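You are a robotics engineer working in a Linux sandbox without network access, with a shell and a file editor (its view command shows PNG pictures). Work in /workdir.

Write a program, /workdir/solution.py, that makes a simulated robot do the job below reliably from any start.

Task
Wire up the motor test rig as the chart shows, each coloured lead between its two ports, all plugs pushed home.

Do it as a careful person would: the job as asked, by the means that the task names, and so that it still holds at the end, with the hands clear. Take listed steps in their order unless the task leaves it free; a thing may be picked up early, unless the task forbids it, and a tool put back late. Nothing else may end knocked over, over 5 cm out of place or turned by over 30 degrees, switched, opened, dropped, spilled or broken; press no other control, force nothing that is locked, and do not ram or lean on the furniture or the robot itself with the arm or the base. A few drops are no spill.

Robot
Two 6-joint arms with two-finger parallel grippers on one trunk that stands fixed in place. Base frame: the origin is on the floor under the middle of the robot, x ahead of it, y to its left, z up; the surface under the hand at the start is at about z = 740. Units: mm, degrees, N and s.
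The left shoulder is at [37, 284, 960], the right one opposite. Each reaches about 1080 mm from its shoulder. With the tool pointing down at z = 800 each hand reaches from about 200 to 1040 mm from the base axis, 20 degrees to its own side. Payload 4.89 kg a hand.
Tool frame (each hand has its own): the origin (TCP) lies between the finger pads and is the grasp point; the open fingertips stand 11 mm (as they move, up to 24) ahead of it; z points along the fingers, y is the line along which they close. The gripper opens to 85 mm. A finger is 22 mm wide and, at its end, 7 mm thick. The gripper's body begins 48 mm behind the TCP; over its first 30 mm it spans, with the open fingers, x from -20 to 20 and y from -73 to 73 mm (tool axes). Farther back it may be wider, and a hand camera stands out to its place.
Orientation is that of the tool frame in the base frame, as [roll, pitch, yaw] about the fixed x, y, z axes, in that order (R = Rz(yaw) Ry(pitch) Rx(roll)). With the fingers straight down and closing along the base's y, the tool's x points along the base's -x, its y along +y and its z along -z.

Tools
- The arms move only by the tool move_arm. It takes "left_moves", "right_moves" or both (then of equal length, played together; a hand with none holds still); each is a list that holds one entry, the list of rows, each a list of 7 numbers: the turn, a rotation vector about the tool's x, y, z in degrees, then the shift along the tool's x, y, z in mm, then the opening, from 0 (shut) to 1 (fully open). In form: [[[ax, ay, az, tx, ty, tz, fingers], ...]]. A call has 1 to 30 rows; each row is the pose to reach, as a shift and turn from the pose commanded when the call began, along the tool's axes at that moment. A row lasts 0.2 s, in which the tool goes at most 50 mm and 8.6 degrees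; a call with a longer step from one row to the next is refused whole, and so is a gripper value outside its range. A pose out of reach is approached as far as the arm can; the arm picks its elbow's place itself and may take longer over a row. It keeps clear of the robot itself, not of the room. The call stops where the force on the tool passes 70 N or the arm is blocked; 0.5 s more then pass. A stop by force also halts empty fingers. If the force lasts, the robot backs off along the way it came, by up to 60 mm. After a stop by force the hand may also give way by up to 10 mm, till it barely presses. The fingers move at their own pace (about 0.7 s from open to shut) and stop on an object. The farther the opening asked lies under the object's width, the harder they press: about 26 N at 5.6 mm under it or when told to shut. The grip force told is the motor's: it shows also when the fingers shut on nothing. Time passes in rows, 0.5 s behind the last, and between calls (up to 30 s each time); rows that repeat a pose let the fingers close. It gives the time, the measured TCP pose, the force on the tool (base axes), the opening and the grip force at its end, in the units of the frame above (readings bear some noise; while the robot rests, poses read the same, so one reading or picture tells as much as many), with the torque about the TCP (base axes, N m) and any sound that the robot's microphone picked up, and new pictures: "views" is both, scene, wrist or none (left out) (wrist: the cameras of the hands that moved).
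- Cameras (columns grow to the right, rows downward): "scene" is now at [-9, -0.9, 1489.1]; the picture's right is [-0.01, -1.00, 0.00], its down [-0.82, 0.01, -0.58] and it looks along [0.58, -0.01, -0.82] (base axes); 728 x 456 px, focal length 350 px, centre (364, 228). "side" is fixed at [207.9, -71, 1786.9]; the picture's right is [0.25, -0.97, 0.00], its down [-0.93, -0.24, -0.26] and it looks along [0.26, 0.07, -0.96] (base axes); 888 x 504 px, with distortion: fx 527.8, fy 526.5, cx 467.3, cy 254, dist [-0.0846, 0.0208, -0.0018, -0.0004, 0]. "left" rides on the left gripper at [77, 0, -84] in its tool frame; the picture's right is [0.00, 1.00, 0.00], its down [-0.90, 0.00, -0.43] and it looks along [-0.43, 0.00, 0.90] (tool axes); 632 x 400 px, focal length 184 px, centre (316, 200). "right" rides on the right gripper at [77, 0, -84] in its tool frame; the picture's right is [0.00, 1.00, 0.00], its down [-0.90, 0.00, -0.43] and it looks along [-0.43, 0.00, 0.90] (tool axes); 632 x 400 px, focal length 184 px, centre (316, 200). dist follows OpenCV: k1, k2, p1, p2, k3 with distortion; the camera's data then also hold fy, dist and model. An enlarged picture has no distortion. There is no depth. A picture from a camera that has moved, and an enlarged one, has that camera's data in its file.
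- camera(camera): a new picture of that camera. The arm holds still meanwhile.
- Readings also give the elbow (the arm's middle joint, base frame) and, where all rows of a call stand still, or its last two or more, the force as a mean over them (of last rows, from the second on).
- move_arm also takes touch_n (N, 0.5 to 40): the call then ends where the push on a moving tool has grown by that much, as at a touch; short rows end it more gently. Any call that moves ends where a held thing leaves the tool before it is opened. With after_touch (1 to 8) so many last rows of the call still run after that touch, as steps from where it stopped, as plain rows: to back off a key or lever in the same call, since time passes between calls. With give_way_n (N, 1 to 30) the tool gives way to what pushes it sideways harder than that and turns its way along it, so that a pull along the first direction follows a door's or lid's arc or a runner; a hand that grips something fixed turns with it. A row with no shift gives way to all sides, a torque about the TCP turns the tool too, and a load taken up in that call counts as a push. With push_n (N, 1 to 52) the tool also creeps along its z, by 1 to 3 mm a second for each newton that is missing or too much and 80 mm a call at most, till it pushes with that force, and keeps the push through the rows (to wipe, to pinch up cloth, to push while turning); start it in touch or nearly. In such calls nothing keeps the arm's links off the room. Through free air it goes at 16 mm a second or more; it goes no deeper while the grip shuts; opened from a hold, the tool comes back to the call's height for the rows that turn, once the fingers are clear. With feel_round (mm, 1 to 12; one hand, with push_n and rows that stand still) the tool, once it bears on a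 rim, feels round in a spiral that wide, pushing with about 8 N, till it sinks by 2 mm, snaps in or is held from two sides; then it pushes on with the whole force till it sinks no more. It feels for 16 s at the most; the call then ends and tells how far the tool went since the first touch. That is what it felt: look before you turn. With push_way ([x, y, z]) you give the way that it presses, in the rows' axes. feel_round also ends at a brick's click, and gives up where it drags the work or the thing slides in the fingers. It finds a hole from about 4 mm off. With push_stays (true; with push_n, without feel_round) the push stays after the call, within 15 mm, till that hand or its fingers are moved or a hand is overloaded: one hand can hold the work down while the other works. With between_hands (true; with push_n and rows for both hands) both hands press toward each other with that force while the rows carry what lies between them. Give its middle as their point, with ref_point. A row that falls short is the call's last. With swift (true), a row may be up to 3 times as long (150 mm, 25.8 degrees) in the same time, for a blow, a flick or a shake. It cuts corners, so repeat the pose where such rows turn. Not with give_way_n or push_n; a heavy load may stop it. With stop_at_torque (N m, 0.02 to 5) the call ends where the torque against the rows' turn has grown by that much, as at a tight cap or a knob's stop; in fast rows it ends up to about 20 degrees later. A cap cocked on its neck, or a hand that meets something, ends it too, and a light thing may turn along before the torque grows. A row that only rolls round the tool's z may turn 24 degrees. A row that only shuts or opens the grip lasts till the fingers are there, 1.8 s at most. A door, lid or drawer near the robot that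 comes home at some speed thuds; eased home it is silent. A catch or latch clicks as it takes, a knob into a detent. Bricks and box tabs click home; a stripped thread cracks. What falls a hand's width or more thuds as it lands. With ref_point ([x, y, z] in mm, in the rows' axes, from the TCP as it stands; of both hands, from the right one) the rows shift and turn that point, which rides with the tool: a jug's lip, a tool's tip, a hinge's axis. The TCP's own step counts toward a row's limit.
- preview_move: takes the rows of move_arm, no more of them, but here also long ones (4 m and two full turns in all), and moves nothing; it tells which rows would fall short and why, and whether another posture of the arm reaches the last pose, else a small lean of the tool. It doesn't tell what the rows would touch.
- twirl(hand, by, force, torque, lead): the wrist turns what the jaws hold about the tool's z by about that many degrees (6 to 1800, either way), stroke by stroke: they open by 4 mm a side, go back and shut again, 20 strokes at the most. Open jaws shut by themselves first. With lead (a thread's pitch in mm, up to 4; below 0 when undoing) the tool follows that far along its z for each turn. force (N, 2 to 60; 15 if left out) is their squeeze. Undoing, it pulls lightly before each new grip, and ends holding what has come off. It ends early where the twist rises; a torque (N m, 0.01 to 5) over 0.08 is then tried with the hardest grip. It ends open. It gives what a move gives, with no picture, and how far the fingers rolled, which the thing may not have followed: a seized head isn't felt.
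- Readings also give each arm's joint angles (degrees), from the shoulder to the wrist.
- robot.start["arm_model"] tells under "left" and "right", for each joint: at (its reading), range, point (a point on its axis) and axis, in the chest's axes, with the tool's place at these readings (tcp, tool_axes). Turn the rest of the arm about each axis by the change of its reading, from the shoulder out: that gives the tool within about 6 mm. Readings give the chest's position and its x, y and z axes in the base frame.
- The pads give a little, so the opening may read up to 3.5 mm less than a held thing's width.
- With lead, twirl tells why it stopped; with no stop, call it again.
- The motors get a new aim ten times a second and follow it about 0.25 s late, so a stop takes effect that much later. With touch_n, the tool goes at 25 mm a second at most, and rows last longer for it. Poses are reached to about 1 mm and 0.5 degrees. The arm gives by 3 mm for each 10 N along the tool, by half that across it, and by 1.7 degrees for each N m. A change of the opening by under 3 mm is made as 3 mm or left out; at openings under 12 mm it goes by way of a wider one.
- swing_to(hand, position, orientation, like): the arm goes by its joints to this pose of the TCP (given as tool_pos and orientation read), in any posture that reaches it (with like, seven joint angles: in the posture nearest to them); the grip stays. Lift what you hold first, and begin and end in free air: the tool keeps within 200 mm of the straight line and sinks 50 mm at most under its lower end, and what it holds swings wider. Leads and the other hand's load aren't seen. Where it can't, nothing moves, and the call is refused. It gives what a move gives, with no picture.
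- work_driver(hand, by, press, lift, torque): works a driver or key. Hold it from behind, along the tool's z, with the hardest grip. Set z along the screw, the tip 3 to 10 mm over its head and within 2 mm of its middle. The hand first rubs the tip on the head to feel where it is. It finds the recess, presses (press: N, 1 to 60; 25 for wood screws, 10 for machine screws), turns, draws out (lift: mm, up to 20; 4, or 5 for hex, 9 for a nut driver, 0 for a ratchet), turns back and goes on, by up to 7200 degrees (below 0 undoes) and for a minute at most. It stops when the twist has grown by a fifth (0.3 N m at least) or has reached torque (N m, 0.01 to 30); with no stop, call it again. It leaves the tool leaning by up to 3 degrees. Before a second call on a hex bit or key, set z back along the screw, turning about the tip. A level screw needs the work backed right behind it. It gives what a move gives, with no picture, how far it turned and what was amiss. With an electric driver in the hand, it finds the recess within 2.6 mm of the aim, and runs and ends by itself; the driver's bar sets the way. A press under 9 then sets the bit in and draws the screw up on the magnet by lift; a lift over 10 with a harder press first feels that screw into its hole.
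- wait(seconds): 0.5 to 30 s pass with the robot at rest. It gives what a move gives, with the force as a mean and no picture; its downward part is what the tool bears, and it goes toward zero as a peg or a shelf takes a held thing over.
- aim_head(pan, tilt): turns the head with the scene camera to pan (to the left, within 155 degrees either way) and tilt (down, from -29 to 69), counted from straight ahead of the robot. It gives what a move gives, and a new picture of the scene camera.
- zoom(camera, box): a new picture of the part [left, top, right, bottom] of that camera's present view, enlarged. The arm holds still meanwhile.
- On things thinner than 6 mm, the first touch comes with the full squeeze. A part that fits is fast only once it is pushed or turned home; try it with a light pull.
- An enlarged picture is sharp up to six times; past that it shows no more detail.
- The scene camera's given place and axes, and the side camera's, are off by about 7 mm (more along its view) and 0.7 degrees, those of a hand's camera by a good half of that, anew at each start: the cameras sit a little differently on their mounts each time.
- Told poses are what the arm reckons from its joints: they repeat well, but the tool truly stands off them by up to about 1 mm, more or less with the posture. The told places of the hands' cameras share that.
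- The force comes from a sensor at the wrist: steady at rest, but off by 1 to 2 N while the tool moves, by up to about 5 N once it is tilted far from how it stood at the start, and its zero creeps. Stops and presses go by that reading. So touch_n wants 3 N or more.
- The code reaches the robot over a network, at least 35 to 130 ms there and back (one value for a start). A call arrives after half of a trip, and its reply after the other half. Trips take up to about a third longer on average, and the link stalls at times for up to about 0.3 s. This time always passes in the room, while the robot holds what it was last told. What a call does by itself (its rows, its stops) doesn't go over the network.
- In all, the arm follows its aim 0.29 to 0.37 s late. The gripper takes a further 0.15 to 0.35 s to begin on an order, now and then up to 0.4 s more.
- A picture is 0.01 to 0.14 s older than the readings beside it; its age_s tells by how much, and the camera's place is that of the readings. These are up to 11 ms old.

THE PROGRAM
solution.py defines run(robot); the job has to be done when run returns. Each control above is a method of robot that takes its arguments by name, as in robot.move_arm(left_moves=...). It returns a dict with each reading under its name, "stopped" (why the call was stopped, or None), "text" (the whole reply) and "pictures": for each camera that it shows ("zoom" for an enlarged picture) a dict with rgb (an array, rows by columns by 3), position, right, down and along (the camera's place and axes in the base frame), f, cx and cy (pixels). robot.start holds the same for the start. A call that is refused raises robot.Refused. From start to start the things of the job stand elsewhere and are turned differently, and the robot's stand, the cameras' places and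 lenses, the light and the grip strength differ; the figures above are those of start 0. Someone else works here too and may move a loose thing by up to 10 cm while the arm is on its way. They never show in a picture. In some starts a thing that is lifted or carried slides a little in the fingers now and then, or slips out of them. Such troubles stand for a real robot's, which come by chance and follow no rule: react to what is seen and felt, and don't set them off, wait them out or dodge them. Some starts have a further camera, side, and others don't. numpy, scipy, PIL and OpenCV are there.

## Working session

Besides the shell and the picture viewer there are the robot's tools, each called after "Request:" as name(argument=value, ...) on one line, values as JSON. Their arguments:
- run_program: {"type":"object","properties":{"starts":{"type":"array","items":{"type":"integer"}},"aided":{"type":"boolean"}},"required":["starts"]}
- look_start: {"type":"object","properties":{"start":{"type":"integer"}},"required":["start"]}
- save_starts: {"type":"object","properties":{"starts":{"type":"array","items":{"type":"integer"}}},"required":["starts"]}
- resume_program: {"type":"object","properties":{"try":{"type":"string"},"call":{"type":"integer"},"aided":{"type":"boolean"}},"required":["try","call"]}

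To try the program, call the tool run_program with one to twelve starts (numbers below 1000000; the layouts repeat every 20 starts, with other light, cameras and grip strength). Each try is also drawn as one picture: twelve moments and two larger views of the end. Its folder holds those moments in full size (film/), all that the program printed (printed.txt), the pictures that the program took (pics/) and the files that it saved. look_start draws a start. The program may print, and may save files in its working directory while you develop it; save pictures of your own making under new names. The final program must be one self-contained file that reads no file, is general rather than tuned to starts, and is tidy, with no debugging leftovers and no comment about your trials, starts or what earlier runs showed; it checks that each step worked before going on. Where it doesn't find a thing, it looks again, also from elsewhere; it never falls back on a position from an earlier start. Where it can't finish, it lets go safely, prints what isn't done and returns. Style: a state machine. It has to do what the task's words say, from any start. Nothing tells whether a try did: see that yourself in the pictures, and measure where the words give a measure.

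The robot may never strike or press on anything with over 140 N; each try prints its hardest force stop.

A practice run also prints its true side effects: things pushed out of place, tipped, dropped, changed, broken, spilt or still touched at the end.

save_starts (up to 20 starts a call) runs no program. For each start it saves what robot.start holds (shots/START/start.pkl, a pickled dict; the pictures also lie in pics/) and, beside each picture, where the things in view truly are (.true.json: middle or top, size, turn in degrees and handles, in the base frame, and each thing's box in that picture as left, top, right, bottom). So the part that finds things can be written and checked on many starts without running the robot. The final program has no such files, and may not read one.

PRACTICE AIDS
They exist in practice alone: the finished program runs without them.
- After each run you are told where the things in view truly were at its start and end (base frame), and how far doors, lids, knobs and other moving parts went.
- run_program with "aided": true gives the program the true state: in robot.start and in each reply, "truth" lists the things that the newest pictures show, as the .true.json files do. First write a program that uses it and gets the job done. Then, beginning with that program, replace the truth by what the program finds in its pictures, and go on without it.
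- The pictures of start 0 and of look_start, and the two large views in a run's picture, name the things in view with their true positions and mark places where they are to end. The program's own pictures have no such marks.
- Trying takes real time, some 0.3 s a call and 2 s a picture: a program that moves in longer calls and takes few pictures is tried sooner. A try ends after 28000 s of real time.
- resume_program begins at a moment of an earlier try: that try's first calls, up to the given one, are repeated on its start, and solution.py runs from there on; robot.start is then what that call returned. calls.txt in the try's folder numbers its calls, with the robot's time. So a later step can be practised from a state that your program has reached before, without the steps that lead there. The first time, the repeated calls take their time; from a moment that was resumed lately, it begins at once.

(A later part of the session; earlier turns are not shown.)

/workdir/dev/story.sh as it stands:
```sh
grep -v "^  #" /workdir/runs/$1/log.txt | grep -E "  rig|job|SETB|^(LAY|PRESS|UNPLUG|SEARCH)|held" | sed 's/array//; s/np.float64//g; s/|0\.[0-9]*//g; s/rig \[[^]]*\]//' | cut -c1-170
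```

Request:
run_program(starts=[40,42,45,46,49,52,53,56], aided=true)

```text
start 40: the program ran to its end; ended at 522 s after 323 calls; force stops 0; side effects: none; picture: runs/021_start40/film.png
truly, at the start (base frame, mm): yellow test lead middle [358.0, -163.0, 743.0]; yellow plug middle [447.0, -111.0, 747.0], turned -74.0 degrees; yellow plug middle [461.0, -159.0, 747.0], turned -74.0 degrees; red test lead middle [338.0, 154.0, 743.0]; red plug middle [425.0, 207.0, 747.0], turned -73.0 degrees; red plug middle [440.0, 160.0, 747.0], turned -73.0 degrees; green test lead middle [504.0, -318.0, 743.0]; green plug middle [593.0, -267.0, 747.0], turned -74.0 degrees; green plug middle [606.0, -315.0, 747.0], turned -74.0 degrees; blue test lead middle [409.0, 90.0, 743.0]; blue plug middle [507.0, 119.0, 747.0], turned -88.0 degrees; blue plug middle [509.0, 69.0, 747.0], turned -88.0 degrees; white test lead middle [378.0, -66.0, 743.0]; white plug middle [468.0, -19.0, 747.0], turned -77.0 degrees; white plug middle [480.0, -67.0, 747.0], turned -77.0 degrees; motor test rig middle [619.0, 2.0, 830.0], turned -92.0 degrees
truly, at the end (base frame, mm): yellow test lead middle [466.0, 164.0, 771.0]; yellow plug middle [556.0, 114.0, 782.0], turned -92.0 degrees; yellow plug middle [559.0, 204.0, 782.0], turned 114.0 degrees; red test lead middle [464.0, 95.0, 761.0]; red plug middle [558.0, 164.0, 782.0], turned -92.0 degrees; red plug middle [553.0, 24.0, 782.0], turned -92.0 degrees; green test lead middle [462.0, 3.0, 760.0]; green plug middle [555.0, 74.0, 782.0], turned -92.0 degrees; green plug middle [550.0, -66.0, 782.0], turned -92.0 degrees; blue test lead middle [459.0, -87.0, 761.0]; blue plug middle [552.0, -16.0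, 782.0], turned -92.0 degrees; blue plug middle [547.0, -156.0, 782.0], turned -92.0 degrees; white test lead middle [452.0, -150.0, 761.0]; white plug middle [549.0, -106.0, 782.0], turned -92.0 degrees; white plug middle [546.0, -196.0, 782.0], turned -92.0 degrees
CARRY: forced drop yellow at [ 155.  110. 1137.]
CARRY: forced drop blue at [ -37.  118. 1084.]
INSPECT: forced drop blue at [ 30. 128. 827.]
CARRY: forced drop red at [ 158.  116. 1137.]
All five leads are wired and pushed home.

start 42: the program ran to its end; ended at 707 s after 436 calls; force stops 0; side effects: none; picture: runs/021_start42/film.png
truly, at the start (base frame, mm): yellow test lead middle [405.0, -89.0, 743.0]; yellow plug middle [503.0, -59.0, 747.0], turned -87.0 degrees; yellow plug middle [506.0, -109.0, 747.0], turned -87.0 degrees; red test lead middle [443.0, 267.0, 743.0]; red plug middle [546.0, 270.0, 747.0], turned -102.0 degrees; red plug middle [535.0, 221.0, 747.0], turned -103.0 degrees; green test lead middle [460.0, -188.0, 743.0]; green plug middle [552.0, -144.0, 747.0], turned -79.0 degrees; green plug middle [562.0, -193.0, 747.0], turned -79.0 degrees; blue test lead middle [391.0, 164.0, 743.0]; blue plug middle [493.0, 168.0, 747.0], turned -102.0 degrees; blue plug middle [483.0, 119.0, 747.0], turned -102.0 degrees; white test lead middle [429.0, -15.0, 743.0]; white plug middle [520.0, 33.0, 747.0], turned -77.0 degrees; white plug middle [531.0, -16.0, 747.0], turned -77.0 degrees
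truly, at the end (base frame, mm): yellow test lead middle [498.0, 166.0, 761.0]; yellow plug middle [583.0, 231.0, 782.0], turned -81.0 degrees; yellow plug middle [598.0, 142.0, 782.0], turned -81.0 degrees; red test lead middle [511.0, 108.0, 761.0]; red plug middle [590.0, 192.0, 782.0], turned -81.0 degrees; red plug middle [612.0, 54.0, 782.0], turned -81.0 degrees; green test lead middle [533.0, 22.0, 766.0]; green plug middle [626.0, -35.0, 782.0], turned -81.0 degrees; green plug middle [604.0, 103.0, 782.0], turned -76.0 degrees; blue test lead middle [539.0, -72.0, 762.0]; blue plug middle [618.0, 14.0, 782.0], turned -81.0 degrees; blue plug middle [640.0, -124.0, 782.0], turned -81.0 degrees; white test lead middle [546.0, -138.0, 761.0]; white plug middle [632.0, -75.0, 782.0], turned -81.0 degrees; white plug middle [646.0, -164.0, 782.0], turned -81.0 degrees
INSPECT: forced drop blue at [-110.  127.  829.]
CARRY: forced drop blue at [-101.  117.  768.]
CARRY: forced drop blue at [-72. 137. 770.]
INSPECT: forced drop green at [-21. 120. 852.]
GRASP: the fingers came down on something
All five leads are wired and pushed home.

start 45: the program ran to its end; ended at 294 s after 199 calls; force stops 0; side effects: none; picture: runs/021_start45/film.png
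truly, at the start (base frame, mm): yellow test lead middle [518.0, -171.0, 743.0]; yellow plug middle [602.0, -112.0, 747.0], turned -69.0 degrees; yellow plug middle [620.0, -159.0, 747.0], turned -69.0 degrees; red test lead middle [446.0, 159.0, 743.0]; red plug middle [542.0, 194.0, 747.0], turned -84.0 degrees; red plug middle [548.0, 144.0, 747.0], turned -84.0 degrees; green test lead middle [575.0, -314.0, 743.0]; green plug middle [658.0, -254.0, 747.0], turned -69.0 degrees; green plug middle [676.0, -301.0, 747.0], turned -69.0 degrees; blue test lead middle [541.0, 107.0, 743.0]; blue plug middle [646.0, 104.0, 747.0], turned -114.0 degrees; blue plug middle [625.0, 58.0, 747.0], turned -114.0 degrees; white test lead middle [547.0, -41.0, 743.0]; white plug middle [642.0, -1.0, 747.0], turned -82.0 degrees; white plug middle [649.0, -51.0, 747.0], turned -82.0 degrees; motor test rig middle [781.0, -6.0, 830.0], turned -81.0 degrees
truly, at the end (base frame, mm): yellow test lead middle [508.0, -65.0, 743.0]; yellow plug middle [590.0, -2.0, 747.0], turned -65.0 degrees; yellow plug middle [599.0, -32.0, 747.0], turned -53.0 degrees; red test lead middle [446.0, 158.0, 743.0]; red plug middle [542.0, 194.0, 747.0], turned -84.0 degrees; red plug middle [548.0, 144.0, 747.0], turned -84.0 degrees; green test lead middle [409.0, 285.0, 743.0]; green plug middle [518.0, 301.0, 748.0], turned -96.0 degrees; green plug middle [482.0, 202.0, 747.0], turned -125.0 degrees; blue test lead middle [541.0, 107.0, 743.0]; blue plug middle [646.0, 104.0, 747.0], turned -114.0 degrees; blue plug middle [625.0, 58.0, 747.0], turned -114.0 degrees; white test lead middle [659.0, -260.0, 743.0]; white plug middle [584.0, -325.0, 747.0], turned 111.0 degrees; white plug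 middle [556.0, -282.0, 748.0], turned 117.0 degrees; red tape gun middle [552.0, 663.0, 769.0], turned 14.0 degrees
None)
RECOVER: the right arm stopped short (None)
RECOVER: the right arm stopped short (None)
RECOVER: the right arm stopped short (None)
RECOVER: the right arm stopped short (None)
RECOVER: the right arm stopped short (None)
RECOVER: the right arm stopped short (None)
RECOVER: the right arm stopped short (None)
RECOVER: the right arm stopped short (None)
RECOVER: the right arm stopped short (None)
RECOVER: the right arm stopped short (None)
RECOVER: the right arm stopped short (None)
RECOVER: the right arm stopped short (None)
RECOVER: the right arm stopped short (None)
RECOVER: the right arm stopped short (None)
RECOVER: the right arm stopped short (None)
RECOVER: the right arm stopped short (None)
RECOVER: the right arm stopped short (None)
RECOVER: the right arm stopped short (None)
RECOVER: the right arm stopped short (None)
RECOVER: the right arm stopped short (None)
RECOVER: the right arm stopped short (None)
RECOVER: the right arm stopped short (None)
RECOVER: the right arm stopped short (None)
RECOVER: the right arm stopped short (None)
RECOVER: the right arm stopped short (None)
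RECOVER: the right arm stopped short (None)
RECOVER: the right arm stopped short (None)
RECOVER: the right arm stopped short (None)
RECOVER: the right arm stopped short (None)
RECOVER: the right arm stopped short (None)
RECOVER: the right arm stopped short (None)
RECOVER: the right arm stopped short (None)
RECOVER: the right arm stopped short (None)
RECOVER: the right arm stopped short (None)
RECOVER: the right arm stopped short (None)
RECOVER: the right arm stopped short (None)
RECOVER: the right arm stopped short (None)
RECOVER: the right arm stopped short (None)
RECOVER: the right arm stopped short (None)
RECOVER: the right arm stopped short (None)
RECOVER: the right arm stopped short (None)
RECOVER: the right arm stopped short (None)
RECOVER: the right arm stopped short (None)
RECOVER: the right arm stopped short (None)
RECOVER: the right arm stopped short (None)
RECOVER: the right arm stopped short (None)
RECOVER: the right arm stopped short (None)
RECOVER: the right arm stopped short (None)
RECOVER: the right arm stopped short (None)
RECOVER: the right arm stopped short (None)
RECOVER: the right arm stopped short (None)
RECOVER: the right arm stopped short (None)
RECOVER: the right arm stopped short (None)
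RECOVER: the right arm stopped short (None)
The hands could not be parked: the right arm stopped short (None)
Not done: the red, green, blue, yellow, white lead.

start 46: the program ran to its end; ended at 223 s after 168 calls; force stops 0; side effects: none; picture: runs/021_start46/film.png
truly, at the start (base frame, mm): yellow test lead middle [385.0, -170.0, 743.0]; yellow plug middle [483.0, -138.0, 747.0], turned -86.0 degrees; yellow plug middle [486.0, -188.0, 747.0], turned -86.0 degrees; red test lead middle [382.0, 52.0, 745.0]; red plug middle [444.0, 133.0, 747.0], turned -50.0 degrees; red plug middle [472.0, 100.0, 747.0], turned -49.0 degrees; green test lead middle [417.0, -358.0, 743.0]; green plug middle [483.0, -279.0, 747.0], turned -54.0 degrees; green plug middle [512.0, -320.0, 747.0], turned -54.0 degrees; blue test lead middle [344.0, 27.0, 744.0]; blue plug middle [444.0, 52.0, 747.0], turned -88.0 degrees; blue plug middle [441.0, -13.0, 747.0], turned -101.0 degrees; white test lead middle [394.0, -61.0, 743.0]; white plug middle [494.0, -39.0, 747.0], turned -92.0 degrees; white plug middle [492.0, -89.0, 747.0], turned -92.0 degrees; motor test rig middle [634.0, -40.0, 830.0], turned -84.0 degrees
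truly, at the end (base frame, mm): yellow test lead middle [406.0, -296.0, 755.0]; yellow plug middle [410.0, -196.0, 747.0], turned -176.0 degrees; yellow plug middle [439.0, -210.0, 748.0], turned 142.0 degrees; red test lead middle [382.0, 52.0, 745.0]; red plug middle [444.0, 133.0, 747.0], turned -50.0 degrees; red plug middle [472.0, 100.0, 747.0], turned -49.0 degrees; green test lead middle [417.0, -358.0, 743.0]; green plug middle [483.0, -279.0, 747.0], turned -53.0 degrees; green plug middle [512.0, -320.0, 747.0], turned -54.0 degrees; blue test lead middle [344.0, 27.0, 744.0]; blue plug middle [444.0, 52.0, 747.0], turned -88.0 degrees; blue plug middle [441.0, -13.0, 747.0], turned -101.0 degrees; white test lead middle [394.0, -61.0, 743.0]; white plug middle [494.0, -39.0, 747.0], turned -92.0 degrees; white plug middle [492.0, -89.0, 747.0], turned -92.0 degrees; motor test rig middle [634.0, -40.0, 830.0], turned -84.0 degrees
pped short (None)
RECOVER: the left arm stopped short (None)
RECOVER: the left arm stopped short (None)
RECOVER: the left arm stopped short (None)
RECOVER: the left arm stopped short (None)
RECOVER: the left arm stopped short (None)
RECOVER: the left arm stopped short (None)
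RECOVER: the left arm stopped short (None)
RECOVER: the left arm stopped short (None)
RECOVER: the left arm stopped short (None)
RECOVER: the left arm stopped short (None)
RECOVER: the left arm stopped short (None)
RECOVER: the left arm stopped short (None)
RECOVER: the left arm stopped short (None)
RECOVER: the left arm stopped short (None)
RECOVER: the left arm stopped short (None)
RECOVER: the left arm stopped short (None)
RECOVER: the left arm stopped short (None)
RECOVER: the left arm stopped short (None)
RECOVER: the left arm stopped short (None)
RECOVER: the left arm stopped short (None)
RECOVER: the left arm stopped short (None)
RECOVER: the left arm stopped short (None)
RECOVER: the left arm stopped short (None)
RECOVER: the left arm stopped short (None)
RECOVER: the left arm stopped short (None)
RECOVER: the left arm stopped short (None)
RECOVER: the left arm stopped short (None)
RECOVER: the left arm stopped short (None)
RECOVER: the left arm stopped short (None)
RECOVER: the left arm stopped short (None)
RECOVER: the left arm stopped short (None)
RECOVER: the left arm stopped short (None)
RECOVER: the left arm stopped short (None)
RECOVER: the left arm stopped short (None)
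RECOVER: the left arm stopped short (None)
RECOVER: the left arm stopped short (None)
RECOVER: the left arm stopped short (None)
RECOVER: the left arm stopped short (None)
RECOVER: the left arm stopped short (None)
RECOVER: the left arm stopped short (None)
RECOVER: the left arm stopped short (None)
RECOVER: the left arm stopped short (None)
RECOVER: the left arm stopped short (None)
RECOVER: the left arm stopped short (None)
RECOVER: the left arm stopped short (None)
RECOVER: the left arm stopped short (None)
RECOVER: the left arm stopped short (None)
RECOVER: the left arm stopped short (None)
RECOVER: the left arm stopped short (None)
RECOVER: the left arm stopped short (None)
RECOVER: the left arm stopped short (None)
RECOVER: the left arm stopped short (None)
RECOVER: the left arm stopped short (None)
RECOVER: the left arm stopped short (None)
RECOVER: the left arm stopped short (None)
The hands could not be parked: the left arm stopped short (None)
Not done: the red, green, blue, yellow, white lead.

start 49: the program ran to its end; ended at 517 s after 308 calls; force stops 0; side effects: none; picture: runs/021_start49/film.png
truly, at the start (base frame, mm): yellow test lead middle [437.0, -69.0, 743.0]; yellow plug middle [534.0, -37.0, 747.0], turned -86.0 degrees; yellow plug middle [538.0, -87.0, 747.0], turned -86.0 degrees; red test lead middle [396.0, 226.0, 743.0]; red plug middle [496.0, 251.0, 747.0], turned -90.0 degrees; red plug middle [496.0, 201.0, 747.0], turned -90.0 degrees; green test lead middle [573.0, -198.0, 743.0]; green plug middle [675.0, -211.0, 747.0], turned -112.0 degrees; green plug middle [656.0, -258.0, 747.0], turned -112.0 degrees; blue test lead middle [453.0, 143.0, 743.0]; blue plug middle [555.0, 148.0, 747.0],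 turned -102.0 degrees; blue plug middle [545.0, 99.0, 747.0], turned -102.0 degrees; white test lead middle [434.0, 31.0, 743.0]; white plug middle [535.0, 46.0, 747.0], turned -96.0 degrees; white plug middle [529.0, -4.0, 747.0], turned -96.0 degrees; motor test rig middle [688.0, 57.0, 830.0], turned -84.0 degrees
truly, at the end (base frame, mm): yellow test lead middle [511.0, 187.0, 761.0]; yellow plug middle [600.0, 249.0, 782.0], turned -84.0 degrees; yellow plug middle [610.0, 159.0, 782.0], turned -84.0 degrees; red test lead middle [521.0, 127.0, 762.0]; red plug middle [604.0, 209.0, 782.0], turned -84.0 degrees; red plug middle [620.0, 70.0, 782.0], turned -84.0 degrees; green test lead middle [533.0, 34.0, 761.0]; green plug middle [614.0, 119.0, 782.0], turned -83.0 degrees; green plug middle [630.0, -20.0, 782.0], turned -84.0 degrees; blue test lead middle [542.0, -52.0, 761.0]; blue plug middle [624.0, 30.0, 782.0], turned -84.0 degrees; blue plug middle [640.0, -109.0, 782.0], turned -84.0 degrees; white test lead middle [548.0, -123.0, 760.0]; white plug middle [634.0, -59.0, 782.0], turned -84.0 degrees; white plug middle [644.0, -149.0, 782.0], turned -84.0 degrees
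CARRY: forced drop white at [-115.  118.  964.]
INSPECT: forced drop green at [-20. 126. 836.]
CARRY: forced drop red at [166. 132. 804.]
All five leads are wired and pushed home.

start 52: the program ran to its end; ended at 632 s after 364 calls; force stops 0; side effects: none; picture: runs/021_start52/film.png
truly, at the start (base frame, mm): yellow test lead middle [546.0, -110.0, 743.0]; yellow plug middle [643.0, -70.0, 747.0], turned -77.0 degrees; yellow plug middle [645.0, -116.0, 747.0], turned -79.0 degrees; red test lead middle [548.0, 243.0, 743.0]; red plug middle [618.0, 318.0, 747.0], turned -57.0 degrees; red plug middle [645.0, 276.0, 747.0], turned -57.0 degrees; green test lead middle [526.0, -203.0, 743.0]; green plug middle [620.0, -175.0, 747.0], turned -87.0 degrees; green plug middle [629.0, -217.0, 747.0], turned -86.0 degrees; blue test lead middle [526.0, 152.0, 743.0]; blue plug middle [626.0, 136.0, 747.0], turned -113.0 degrees; blue plug middle [607.0, 90.0, 747.0], turned -113.0 degrees; white test lead middle [539.0, 18.0, 743.0]; white plug middle [638.0, 41.0, 747.0], turned -91.0 degrees; white plug middle [637.0, -9.0, 747.0], turned -91.0 degrees; motor test rig middle [795.0, 36.0, 830.0], turned -93.0 degrees
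truly, at the end (base frame, mm): yellow test lead middle [642.0, 193.0, 761.0]; yellow plug middle [740.0, 240.0, 782.0], turned -93.0 degrees; yellow plug middle [735.0, 150.0, 782.0], turned -94.0 degrees; red test lead middle [642.0, 132.0, 763.0]; red plug middle [738.0, 200.0, 782.0], turned -94.0 degrees; red plug middle [729.0, 60.0, 782.0], turned -94.0 degrees; green test lead middle [646.0, 43.0, 768.0]; green plug middle [724.0, -29.0, 782.0], turned 86.0 degrees; green plug middle [732.0, 110.0, 782.0], turned 86.0 degrees; blue test lead middle [634.0, -33.0, 763.0]; blue plug middle [727.0, 20.0, 782.0], turned -93.0 degrees; blue plug middle [719.0, -119.0, 782.0], turned -94.0 degrees; white test lead middle [628.0, -109.0, 771.0]; white plug middle [716.0, -159.0, 782.0], turned -94.0 degrees; white plug middle [722.0, -69.0, 782.0], turned -13.0 degrees
CARRY: forced drop white at [ -59.  117. 1137.]
GRASP: the fingers came down on something
CARRY: forced drop blue at [ 18. 133. 779.]
CARRY: forced drop green at [ -47.  116. 1136.]
GRASP: the green plug does not lie as it was seen
CARRY: forced drop yellow at [338. 107. 772.]
All five leads are wired and pushed home.

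start 53: the program ran to its end; ended at 493 s after 294 calls; force stops 0; side effects: none; picture: runs/021_start53/film.png
truly, at the start (base frame, mm): yellow test lead middle [368.0, -164.0, 743.0]; yellow plug middle [471.0, -156.0, 747.0], turned -99.0 degrees; yellow plug middle [463.0, -205.0, 747.0], turned -99.0 degrees; red test lead middle [348.0, 179.0, 743.0]; red plug middle [448.0, 200.0, 747.0], turned -92.0 degrees; red plug middle [447.0, 150.0, 747.0], turned -92.0 degrees; green test lead middle [471.0, -388.0, 743.0]; green plug middle [537.0, -310.0, 747.0], turned -54.0 degrees; green plug middle [566.0, -350.0, 747.0], turned -54.0 degrees; blue test lead middle [380.0, 6.0, 743.0]; blue plug middle [475.0, 44.0, 747.0], turned -83.0 degrees; blue plug middle [481.0, -6.0, 747.0], turned -83.0 degrees; white test lead middle [385.0, -97.0, 743.0]; white plug middle [479.0, -57.0, 747.0], turned -81.0 degrees; white plug middle [486.0, -106.0, 747.0], turned -81.0 degrees; motor test rig middle [631.0, -56.0, 830.0], turned -81.0 degrees
truly, at the end (base frame, mm): yellow test lead middle [448.0, 65.0, 761.0]; yellow plug middle [534.0, 131.0, 782.0], turned -81.0 degrees; yellow plug middle [548.0, 42.0, 782.0], turned -81.0 degrees; red test lead middle [461.0, 6.0, 762.0]; red plug middle [540.0, 92.0, 782.0], turned -81.0 degrees; red plug middle [562.0, -46.0, 782.0], turned -81.0 degrees; green test lead middle [476.0, -85.0, 761.0]; green plug middle [554.0, 3.0, 782.0], turned -81.0 degrees; green plug middle [576.0, -135.0, 782.0], turned -81.0 degrees; blue test lead middle [491.0, -175.0, 762.0]; blue plug middle [568.0, -86.0, 782.0], turned -81.0 degrees; blue plug middle [590.0, -224.0, 782.0], turned -81.0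 degrees; white test lead middle [496.0, -238.0, 762.0]; white plug middle [582.0, -175.0, 782.0], turned -81.0 degrees; white plug middle [596.0, -264.0, 782.0], turned -81.0 degrees
CARRY: forced drop blue at [ 16. 128. 780.]
CARRY: forced drop blue at [ 13. 124. 775.]
All five leads are wired and pushed home.

start 56: the program ran to its end; ended at 484 s after 277 calls; force stops 0; side effects: none; picture: runs/021_start56/film.png
truly, at the start (base frame, mm): yellow test lead middle [466.0, -81.0, 743.0]; yellow plug middle [564.0, -50.0, 747.0], turned -87.0 degrees; yellow plug middle [567.0, -100.0, 747.0], turned -87.0 degrees; red test lead middle [449.0, 306.0, 743.0]; red plug middle [552.0, 307.0, 747.0], turned -103.0 degrees; red plug middle [540.0, 259.0, 747.0], turned -103.0 degrees; green test lead middle [411.0, -155.0, 743.0]; green plug middle [513.0, -148.0, 747.0], turned -100.0 degrees; green plug middle [504.0, -197.0, 747.0], turned -100.0 degrees; blue test lead middle [430.0, 119.0, 743.0]; blue plug middle [517.0, 173.0, 747.0], turned -72.0 degrees; blue plug middle [532.0, 126.0, 747.0], turned -72.0 degrees; white test lead middle [454.0, 17.0, 743.0]; white plug middle [547.0, 60.0, 747.0], turned -79.0 degrees; white plug middle [556.0, 11.0, 747.0], turned -79.0 degrees; motor test rig middle [700.0, 35.0, 830.0], turned -86.0 degrees
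truly, at the end (base frame, mm): yellow test lead middle [529.0, 171.0, 761.0]; yellow plug middle [620.0, 229.0, 782.0], turned -86.0 degrees; yellow plug middle [626.0, 140.0, 782.0], turned -86.0 degrees; red test lead middle [536.0, 111.0, 762.0]; red plug middle [623.0, 190.0, 782.0], turned -86.0 degrees; red plug middle [632.0, 50.0, 782.0], turned -86.0 degrees; green test lead middle [544.0, 20.0, 761.0]; green plug middle [629.0, 100.0, 782.0], turned -86.0 degrees; green plug middle [638.0, -40.0, 782.0], turned -86.0 degrees; blue test lead middle [549.0, -69.0, 761.0]; blue plug middle [635.0, 10.0, 782.0], turned -86.0 degrees; blue plug middle [644.0, -130.0, 782.0], turned -86.0 degrees; white test lead middle [549.0, -134.0, 761.0]; white plug middle [641.0, -80.0, 782.0], turned -86.0 degrees; white plug middle [647.0, -170.0, 782.0], turned -86.0 degrees
CARRY: forced drop yellow at [383. 109. 863.]
All five leads are wired and pushed home.
```

```bash
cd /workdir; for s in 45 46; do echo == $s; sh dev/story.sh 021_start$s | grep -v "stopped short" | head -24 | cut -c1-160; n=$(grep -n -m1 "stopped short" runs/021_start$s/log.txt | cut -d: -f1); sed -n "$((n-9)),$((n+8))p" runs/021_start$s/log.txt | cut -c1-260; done
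```

```text
== 45
    r(185,154,-3) r(235,152,-3) g(-276,96,12) g(-227,107,11) b(90,90,-32) b(132,63,-32) y(-78,141,10) y(-126,131,14) w(27,83,-1) w(-23,83,0)
   job yellow None ((300.0), (100.0)) fly [-125.8  130.6  746.5]
SETBACK forced drop yellow at [   1.  113. 1137.]
    r(185,154,-3) r(235,152,-3) g(-276,96,11) g(-227,107,11) b(132,63,-32) b(90,90,-32) y(21,126,53) w(-23,83,0) w(27,81,-1)
   job white 9 None fly [-23.3  83.5 746.5]
SETBACK forced drop white at [-150.  119.  851.]
    r(185,154,-3) r(235,152,-3) g(-276,96,12) g(-227,107,11) b(90,90,-33) b(132,63,-32) y(33,136,15) y(1,131,31) w(-157,99,28) w(-63,163,49)
   job white 9 None fly [-157.3   98.8  746.5]
SETBACK forced drop white at [-110.  115. 1137.]
    r(185,154,-3) r(235,152,-3) g(-227,108,12) g(-276,97,12) b(90,90,-32) b(132,63,-32) y(33,136,15) y(1,131,31) w(-247,201,-161) w(-283,178,-170)
   job green None ((400.0), (160.0)) fly [-227.3  107.7  746.5]
LAY
  #72 t=127.2 r n=1  [-232.1  115.5  826.9] F [0.2, 1.0, -0.5] w 22.1 0.0  
  #73 t=128.5 r n=3  [-231.   116.   788.9] F [1.1, 1.2, -0.1] w 22.1 0.1  
  #74 t=130.4 r n=6 {'touch_n': 6} [-230.9  116.   768.8] F [0.1, 0.5, 2.2] w 22.1 0.0  
  #75 t=132.3 r n=4  [-231.   116.1  768.1] F [0.5, 0.4, 0.2] w 13.6 43.4  
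   grip [-2.4  0.  22.9] 15.0
CARRY
  #76 t=136.2 r n=16  [-230.5  114.1 1137.2] F [0.6, -0.1, -0.9] w 13.6 43.7  
  #77 t=142.9 r n=30  [ 280.2  166.  1139.5] F [0.5, 0.7, -0.4] w 13.6 44.0  
  #78 t=145.4 r n=16  [343.6 167.7 991.5] F [0.9, 1.2, -0.3] w 13.6 44.0  
SETBACK the right arm stopped short (None)
RECOVER
  #79 t=146.3 r n=1  [343.4 167.7 991.6] F [0.9, 1.2, -0.3] w 13.6 43.9  
LAY
  #80 zoom right
  #81 t=150.1 r n=14  [343.  168.7 785.5] F [1.7, 0.8, -0.6] w 13.6 43.5  
  #82 t=151.8 r n=5 {'touch_n': 5} [343.1 168.5 769.1] F [1.1, 0.6, -0.3] w 13.6 43.7  
  #83 t=153.7 r n=4  [343.1 168.5 769.1] F [1.0, 1.0, 0.1] w 22.4 0.1  
  #84 t=155.4 r n=5  [343.1 168.8 828.4] F [1.0, 0.6, -0.5] w 22.4 0.0  
== 46
    r(191,117,34) r(156,93,34) g(-223,123,29) g(-267,99,28) b(49,136,-17) b(113,126,-3) y(-81,109,-3) y(-131,111,-3) w(17,86,-8) w(-32,93,-7)
   job yellow None ((300.0), (100.0)) fly [-131.1  111.3  746.5]
SETBACK forced drop yellow at [ -77.  113. 1137.]
    r(191,117,34) r(155,93,34) g(-267,99,28) g(-223,123,31) b(49,136,-17) b(113,126,-3) y(-148,140,91) y(-133,171,74) w(17,86,-8) w(-32,93,-7)
   job yellow None ((300.0), (100.0)) fly [-147.8  140.3  746.5]
LAY
  #39 zoom left
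   grasp? (26, array([ 0., 15.]), '', 0.0, 0.94)
  #40 t=67.5 l n=1  [-152.2  142.2  827. ] F [0.2, -0.1, 0.0] w 26.0 0.1  
  #41 t=68.8 l n=3  [-151.8  141.4  789.2] F [-0.5, 0.0, -0.1] w 26.0 0.0  
  #42 t=70.7 l n=6 {'touch_n': 6} [-152.7  142.3  766.6] F [-0.1, -0.1, 0.3] w 26.0 0.0  
  #43 t=72.6 l n=4  [-152.7  142.3  766.5] F [-0.1, -0.3, 0.4] w 13.7 42.8  
   grip [-2.9 -0.  21.5] 15.0
CARRY
  #44 t=75.1 l n=18  [-151.7  152.2  938.5] F [-0.2, 0.0, -0.3] w 13.7 42.7  
SETBACK the left arm stopped short (None)
RECOVER
  #45 t=76.0 l n=1  [-151.7  152.2  938.5] F [-0.4, 0.0, -0.1] w 13.7 43.1  
LAY
  #46 zoom left
  #47 t=77.3 l n=12  [-167.4  151.8  937.9] F [-0.2, 0.2, 0.1] w 13.7 43.0  
  #48 t=79.0 l n=5 {'touch_n': 5} [-167.4  152.1  921.2] F [-0.4, -0.1, 0.2] w 13.7 42.7  
  #49 t=80.7 l n=4  [-167.4  152.1  921.3] F [-0.3, -0.2, 0.3] w 22.5 0.0  
  #50 t=81.8 l n=5  [-167.7  152.   940.9] F [-0.6, 0.0, -0.1] w 22.5 0.1  
```

View /workdir/runs/021_start46/film.png

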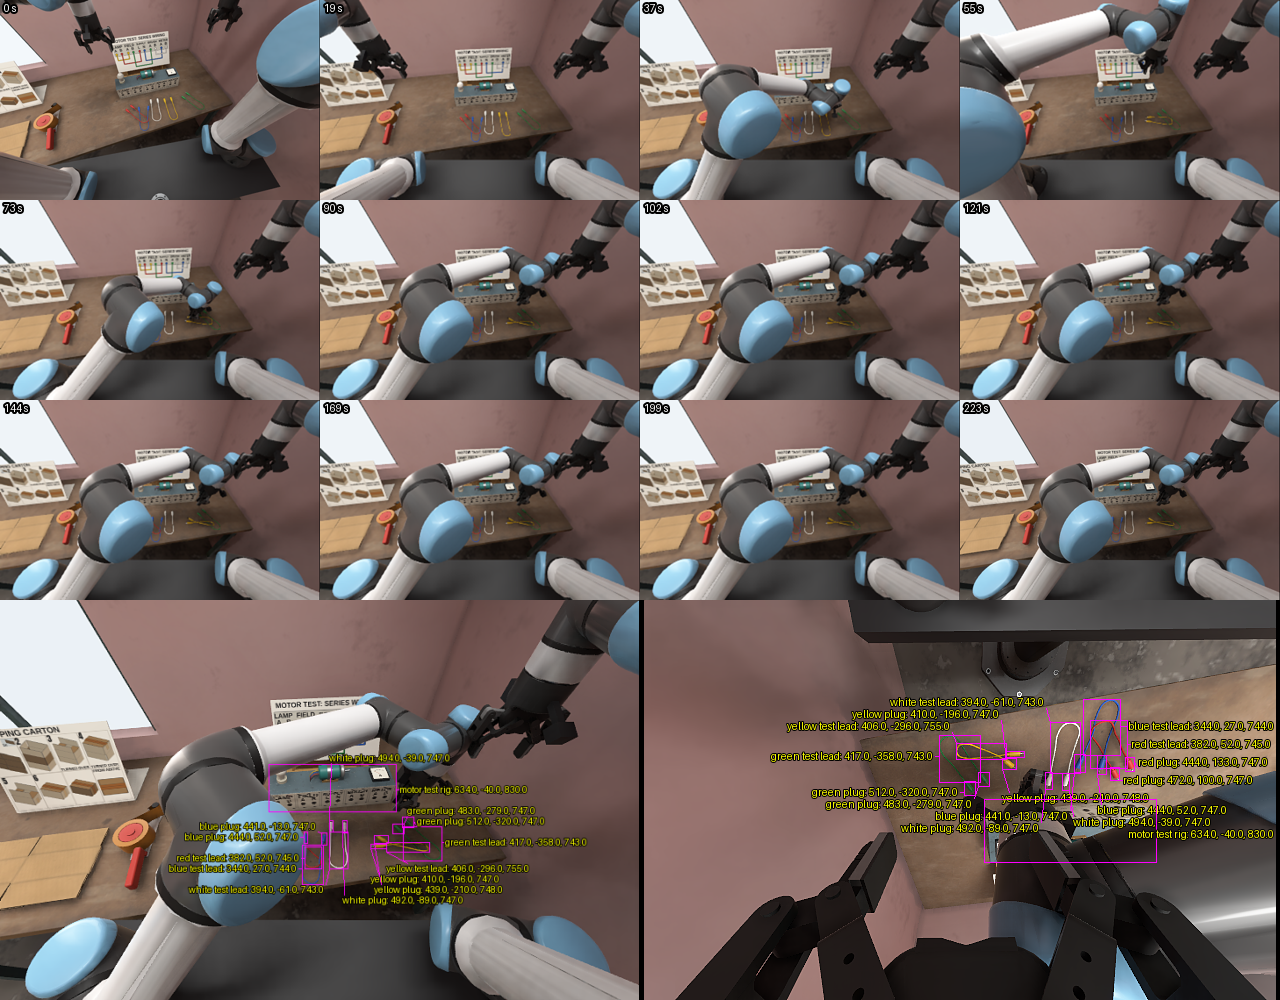

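```bash
cd /workdir && cat dev/p3_arm.py
```

```text
# ---------------------------------------------------------------- the arms

class Setback(Exception):
    """A step did not work out."""


class Arm:
    """One arm, moved by poses in the base frame."""

    def __init__(self, robot, side):
        self.robot, self.side = robot, side
        self.sign = 1.0 if side == "left" else -1.0
        self.reading = robot.start
        self.pose = self.measured
        self.opening = min(self.width, FULL_OPENING)
        self.rest_pose = pose_at((380, 350 * self.sign, 1180), 0, 0)

    @property
    def measured(self):
        turn = Rotation.from_euler("xyz", self.reading[f"{self.side}_orientation"], degrees=True)
        roll, pitch, heading = Rotation.from_matrix(turn.as_matrix() @ FINGERS_DOWN).as_euler("xyz", degrees=True)
        return np.array([*self.reading[f"{self.side}_tool_pos"], heading, -pitch, roll])

    @property
    def width(self):
        return self.reading[f"{self.side}_gripper_width"]

    @property
    def loaded(self):
        return np.linalg.norm(self.reading[f"{self.side}_contact_force"]) > 5

    @property
    def holds_something(self):
        return self.opening == 0 and self.width > 2

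    @property
    def holds_barrel(self):
        return self.opening == 0 and abs(self.width - 2 * BARREL_RADIUS - 0.5) < 1.6

    @property
    def heard_snap(self):
        return any("snap" in line for line in self.reading["text"].splitlines() if "heard" in line)

    def stretch(self, point):
        """How far the point is from this arm's first joint, over the floor."""
        return np.hypot(point[0] - 60, point[1] - 420 * self.sign)

    def play(self, path, **options):
        """Run one call through the poses; True if nothing ended it early."""
        axes = tool_axes(self.pose)
        rows = [[*Rotation.from_matrix(axes.T @ tool_axes(pose)).as_rotvec(degrees=True),
                 *axes.T @ (pose[:3] - self.pose[:3]), self.opening / FULL_OPENING] for pose in path]
        self.reading = self.robot.move_arm(**{f"{self.side}_moves": [np.array(rows).tolist()]},
                                           views="none", **options)
        arrived = not self.reading["stopped"] and np.abs(self.measured - path[-1]).max() < 15
        # Under a load the arm gives, and only then does its aim differ from its reading.
        self.pose = path[-1] if arrived and self.loaded and "push_n" not in options else self.measured
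        return arrived

    def attempt(self, *poses, speed=220.0, rest=0, **options):
        """Go in straight lines through the poses; True if the hand got there."""
        path = [self.pose]
        for pose in poses:
            start, change = path[-1], pose - path[-1]
            rows = max(np.linalg.norm(change[:3]) / (speed * ROW_TIME), np.abs(change[3:]).sum() / 8)
            path += list(np.linspace(start, pose, int(rows) + 2)[1:])
        path = path[1:] + path[-1:] * rest
        return all(self.play(path[first:first + 30], **options) for first in range(0, len(path), 30))

    def move(self, *poses, **options):
        if not self.attempt(*poses, **options):
            raise Setback(f"the {self.side} arm stopped short ({self.reading['stopped']})")

    def fingers(self, opening):
        self.opening = opening
        self.attempt(rest=4)

    def ease(self):
        """Stop pressing on whatever the hand bears on."""
        if np.abs(self.pose - self.measured).max() > 0.5:
            self.attempt(self.measured, speed=20)

    def feel(self, way, reach):
        """Press along `way` and feel round for the hole."""
        self.play([self.pose] * 3, push_n=12, feel_round=reach,
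                  push_way=(tool_axes(self.pose).T @ way).tolist())

    def at_height(self, z):
        return moved(self.pose, UP * max(z - self.pose[2], 0))

    def travel(self, pose):
        """Go to the pose by way of the free air over the rig."""
        self.move(self.at_height(SAFE_Z), moved(pose, UP * max(SAFE_Z - pose[2], 0)), pose)

    def park(self):
        if np.abs(self.pose - self.rest_pose).max() > 3:
            self.travel(self.rest_pose)


# ---------------------------------------------------------------- planning

def hand_points(opening):
    """Points over the gripper and its camera, in tool axes."""
    half = opening / 2
    levels = ((0, 11, half + 7), (8, 11, half + 14), (22, 13, half + 14), (37, 14, half + 16),
              (45, 14, half + 29), (56, 20, half + 32), (72, 20, 58), (93, 38, 66), (112, 38, 66),
              (150, 45, 45))
    body = [combinations(span(x, x), span(y, 9), [FINGER_TIP - height]) for height, x, y in levels]
    return np.concatenate(body + [HAND_CAMERA + combinations(*[(-22, 0, 22)] * 3)])


def clearance(rig, seated, pose, opening):
    """The room between the hand, coming straight down to the pose, and the rig with its plugs."""
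    points = np.stack(rig.local(pose[:3] + hand_points(opening) @ tool_axes(pose).T), -1)
    boxes = np.array([(-RIG_HALF, -RIG_DEPTH, 0, RIG_HALF, 0, RIG_TOP),
                      (-RIG_HALF, -RIG_DEPTH, 0, RIG_HALF, -15, RIG_PEAK)]
                     + [(PORT_S[port] - 7, 0, 0, PORT_S[port] + 7, 40, PORT_Z + 7) for port in seated])
    outside = np.maximum(boxes[:, None, :3] - points, points - boxes[:, None, 3:])
    return np.linalg.norm(np.maximum(outside, 0), axis=2).min()


@dataclass
class Grasp:
    """A rough grasp, by the neck, by the pin or from the front, only serves to lay the plug out better."""
    plug: Plug
    pose: np.ndarray
    opening: float
    rough: bool
    cost: float


# Where to pinch: (along the plug, turn of the hand, opening, cost).
HOLDS = ((-GRIP_BACK, 0, 26, 0.0), (-29, 0, 20, 1.2), (28, 0, 20, 1.3), (0, 180, 26, 2.0))
# How to set the jaws there: (more opening, shift aside, skew, cost).
JAWS = ((0, 0, 0, 0.0), (-6, 0, 0, 0.08), (-3, 2.5, 0, 0.08), (-3, -2.5, 0, 0.08),
        (2, 0, 12, 0.15), (2, 0, -12, 0.15), (6, 0, 24, 0.3), (6, 0, -24, 0.3))


def plan_grasp(view, rig, seated, plug, failed, least_lean):
    """The way to take a lying plug that keeps the fingers clearest of all else, or None."""
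    frame = np.array([plug.axis, direction(plug.heading + 90), UP])
    own = (view.shadow(plug.centre + combinations((-16, 16), (-7.5, 7.5), (-5, 6)) @ frame)
           | view.shadow(plug.centre + combinations((-46, 31), (-4.5, 4.5), (-5, 4)) @ frame))
    clutter = (np.max(list(view.masks.values()), 0) * view.off_rig(rig) * (1 - own)).astype(np.float32)
    grasps = []
    for hold, jaws, lean in itertools.product(HOLDS, JAWS, {least_lean, max(least_lean, 27.0)}):
        (along, turn, opening, hold_cost), (wider, aside, skew, jaw_cost) = hold, jaws
        opening += wider
        heading = wrap(plug.heading + turn + skew)
        pinch = plug.centre + np.array([along, aside, 0]) @ frame
        axes = tool_axes(pose_at(pinch, heading, lean))
        lowest = FINGER_TIP * axes[2, 2] - FINGER_HALF * abs(axes[2, 0])
        rise = TABLE_Z + TIP_CLEARANCE - lowest - LYING_Z
        pose = pose_at(pinch + axes[:, 2] * rise / axes[2, 2], heading, lean)
        room = clearance(rig, seated, pose, opening)
        if room < 3 or abs(heading) > MAX_HEADING:
            continue
        swept = combinations(span(FINGER_HALF + 1, 1.5), span(opening / 2 + FINGER_THICK + 0.5, 1), [0])
        crowded = view.sample(clutter, pinch + swept @ np.array([direction(heading), direction(heading + 90), UP]))
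        under_fingers = crowded[np.abs(swept[:, 1]) > opening / 2].mean()
        cost = (hold_cost + jaw_cost + 0.2 * (lean > least_lean) + 0.06 * max(8 - room, 0)
                + 5 * crowded.mean() + 1.2 * ramp(under_fingers, 0.02, 0.16)
                + sum(0.7 for place in failed if np.linalg.norm(place - pose[:3]) < 12))
        grasps.append(Grasp(plug, pose, opening, hold_cost > 0 or plug.score < LYING_SCORE, cost))
    return min(grasps, key=lambda grasp: grasp.cost, default=None)


def free_spot(view, rig, colour, wanted, allowed):
    """The allowed spot (s, d) nearest `wanted` that has bare table enough for a lead."""
    bare = (np.linalg.norm(view.tint, axis=2) < 0.16) & (view.grey > 0.45 * np.median(view.grey))
    bare = cv2.morphologyEx(bare.astype(np.uint8), cv2.MORPH_CLOSE, np.ones((3, 3)))
    own = cv2.dilate((view.masks[colour] > 0.3).astype(np.uint8), np.ones((7, 7)))
    taken = 1 - np.maximum(bare, own * view.off_rig(rig)).astype(np.float32)
    patch = combinations(span(100, 2.5), 30 + span(80, 2.5))

    def cost(spot):
        points = rig.point(*(spot + patch).T, TABLE_Z)
        return (np.mean(view.sample(taken, points) + ~view.covers(points))
                + 1e-4 * np.linalg.norm((spot - wanted) * [1, 2]) + (not allowed(*spot)))

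    return min(combinations(np.arange(-340, 461, 20.0), np.arange(80, 161, 20.0)), key=cost)
```

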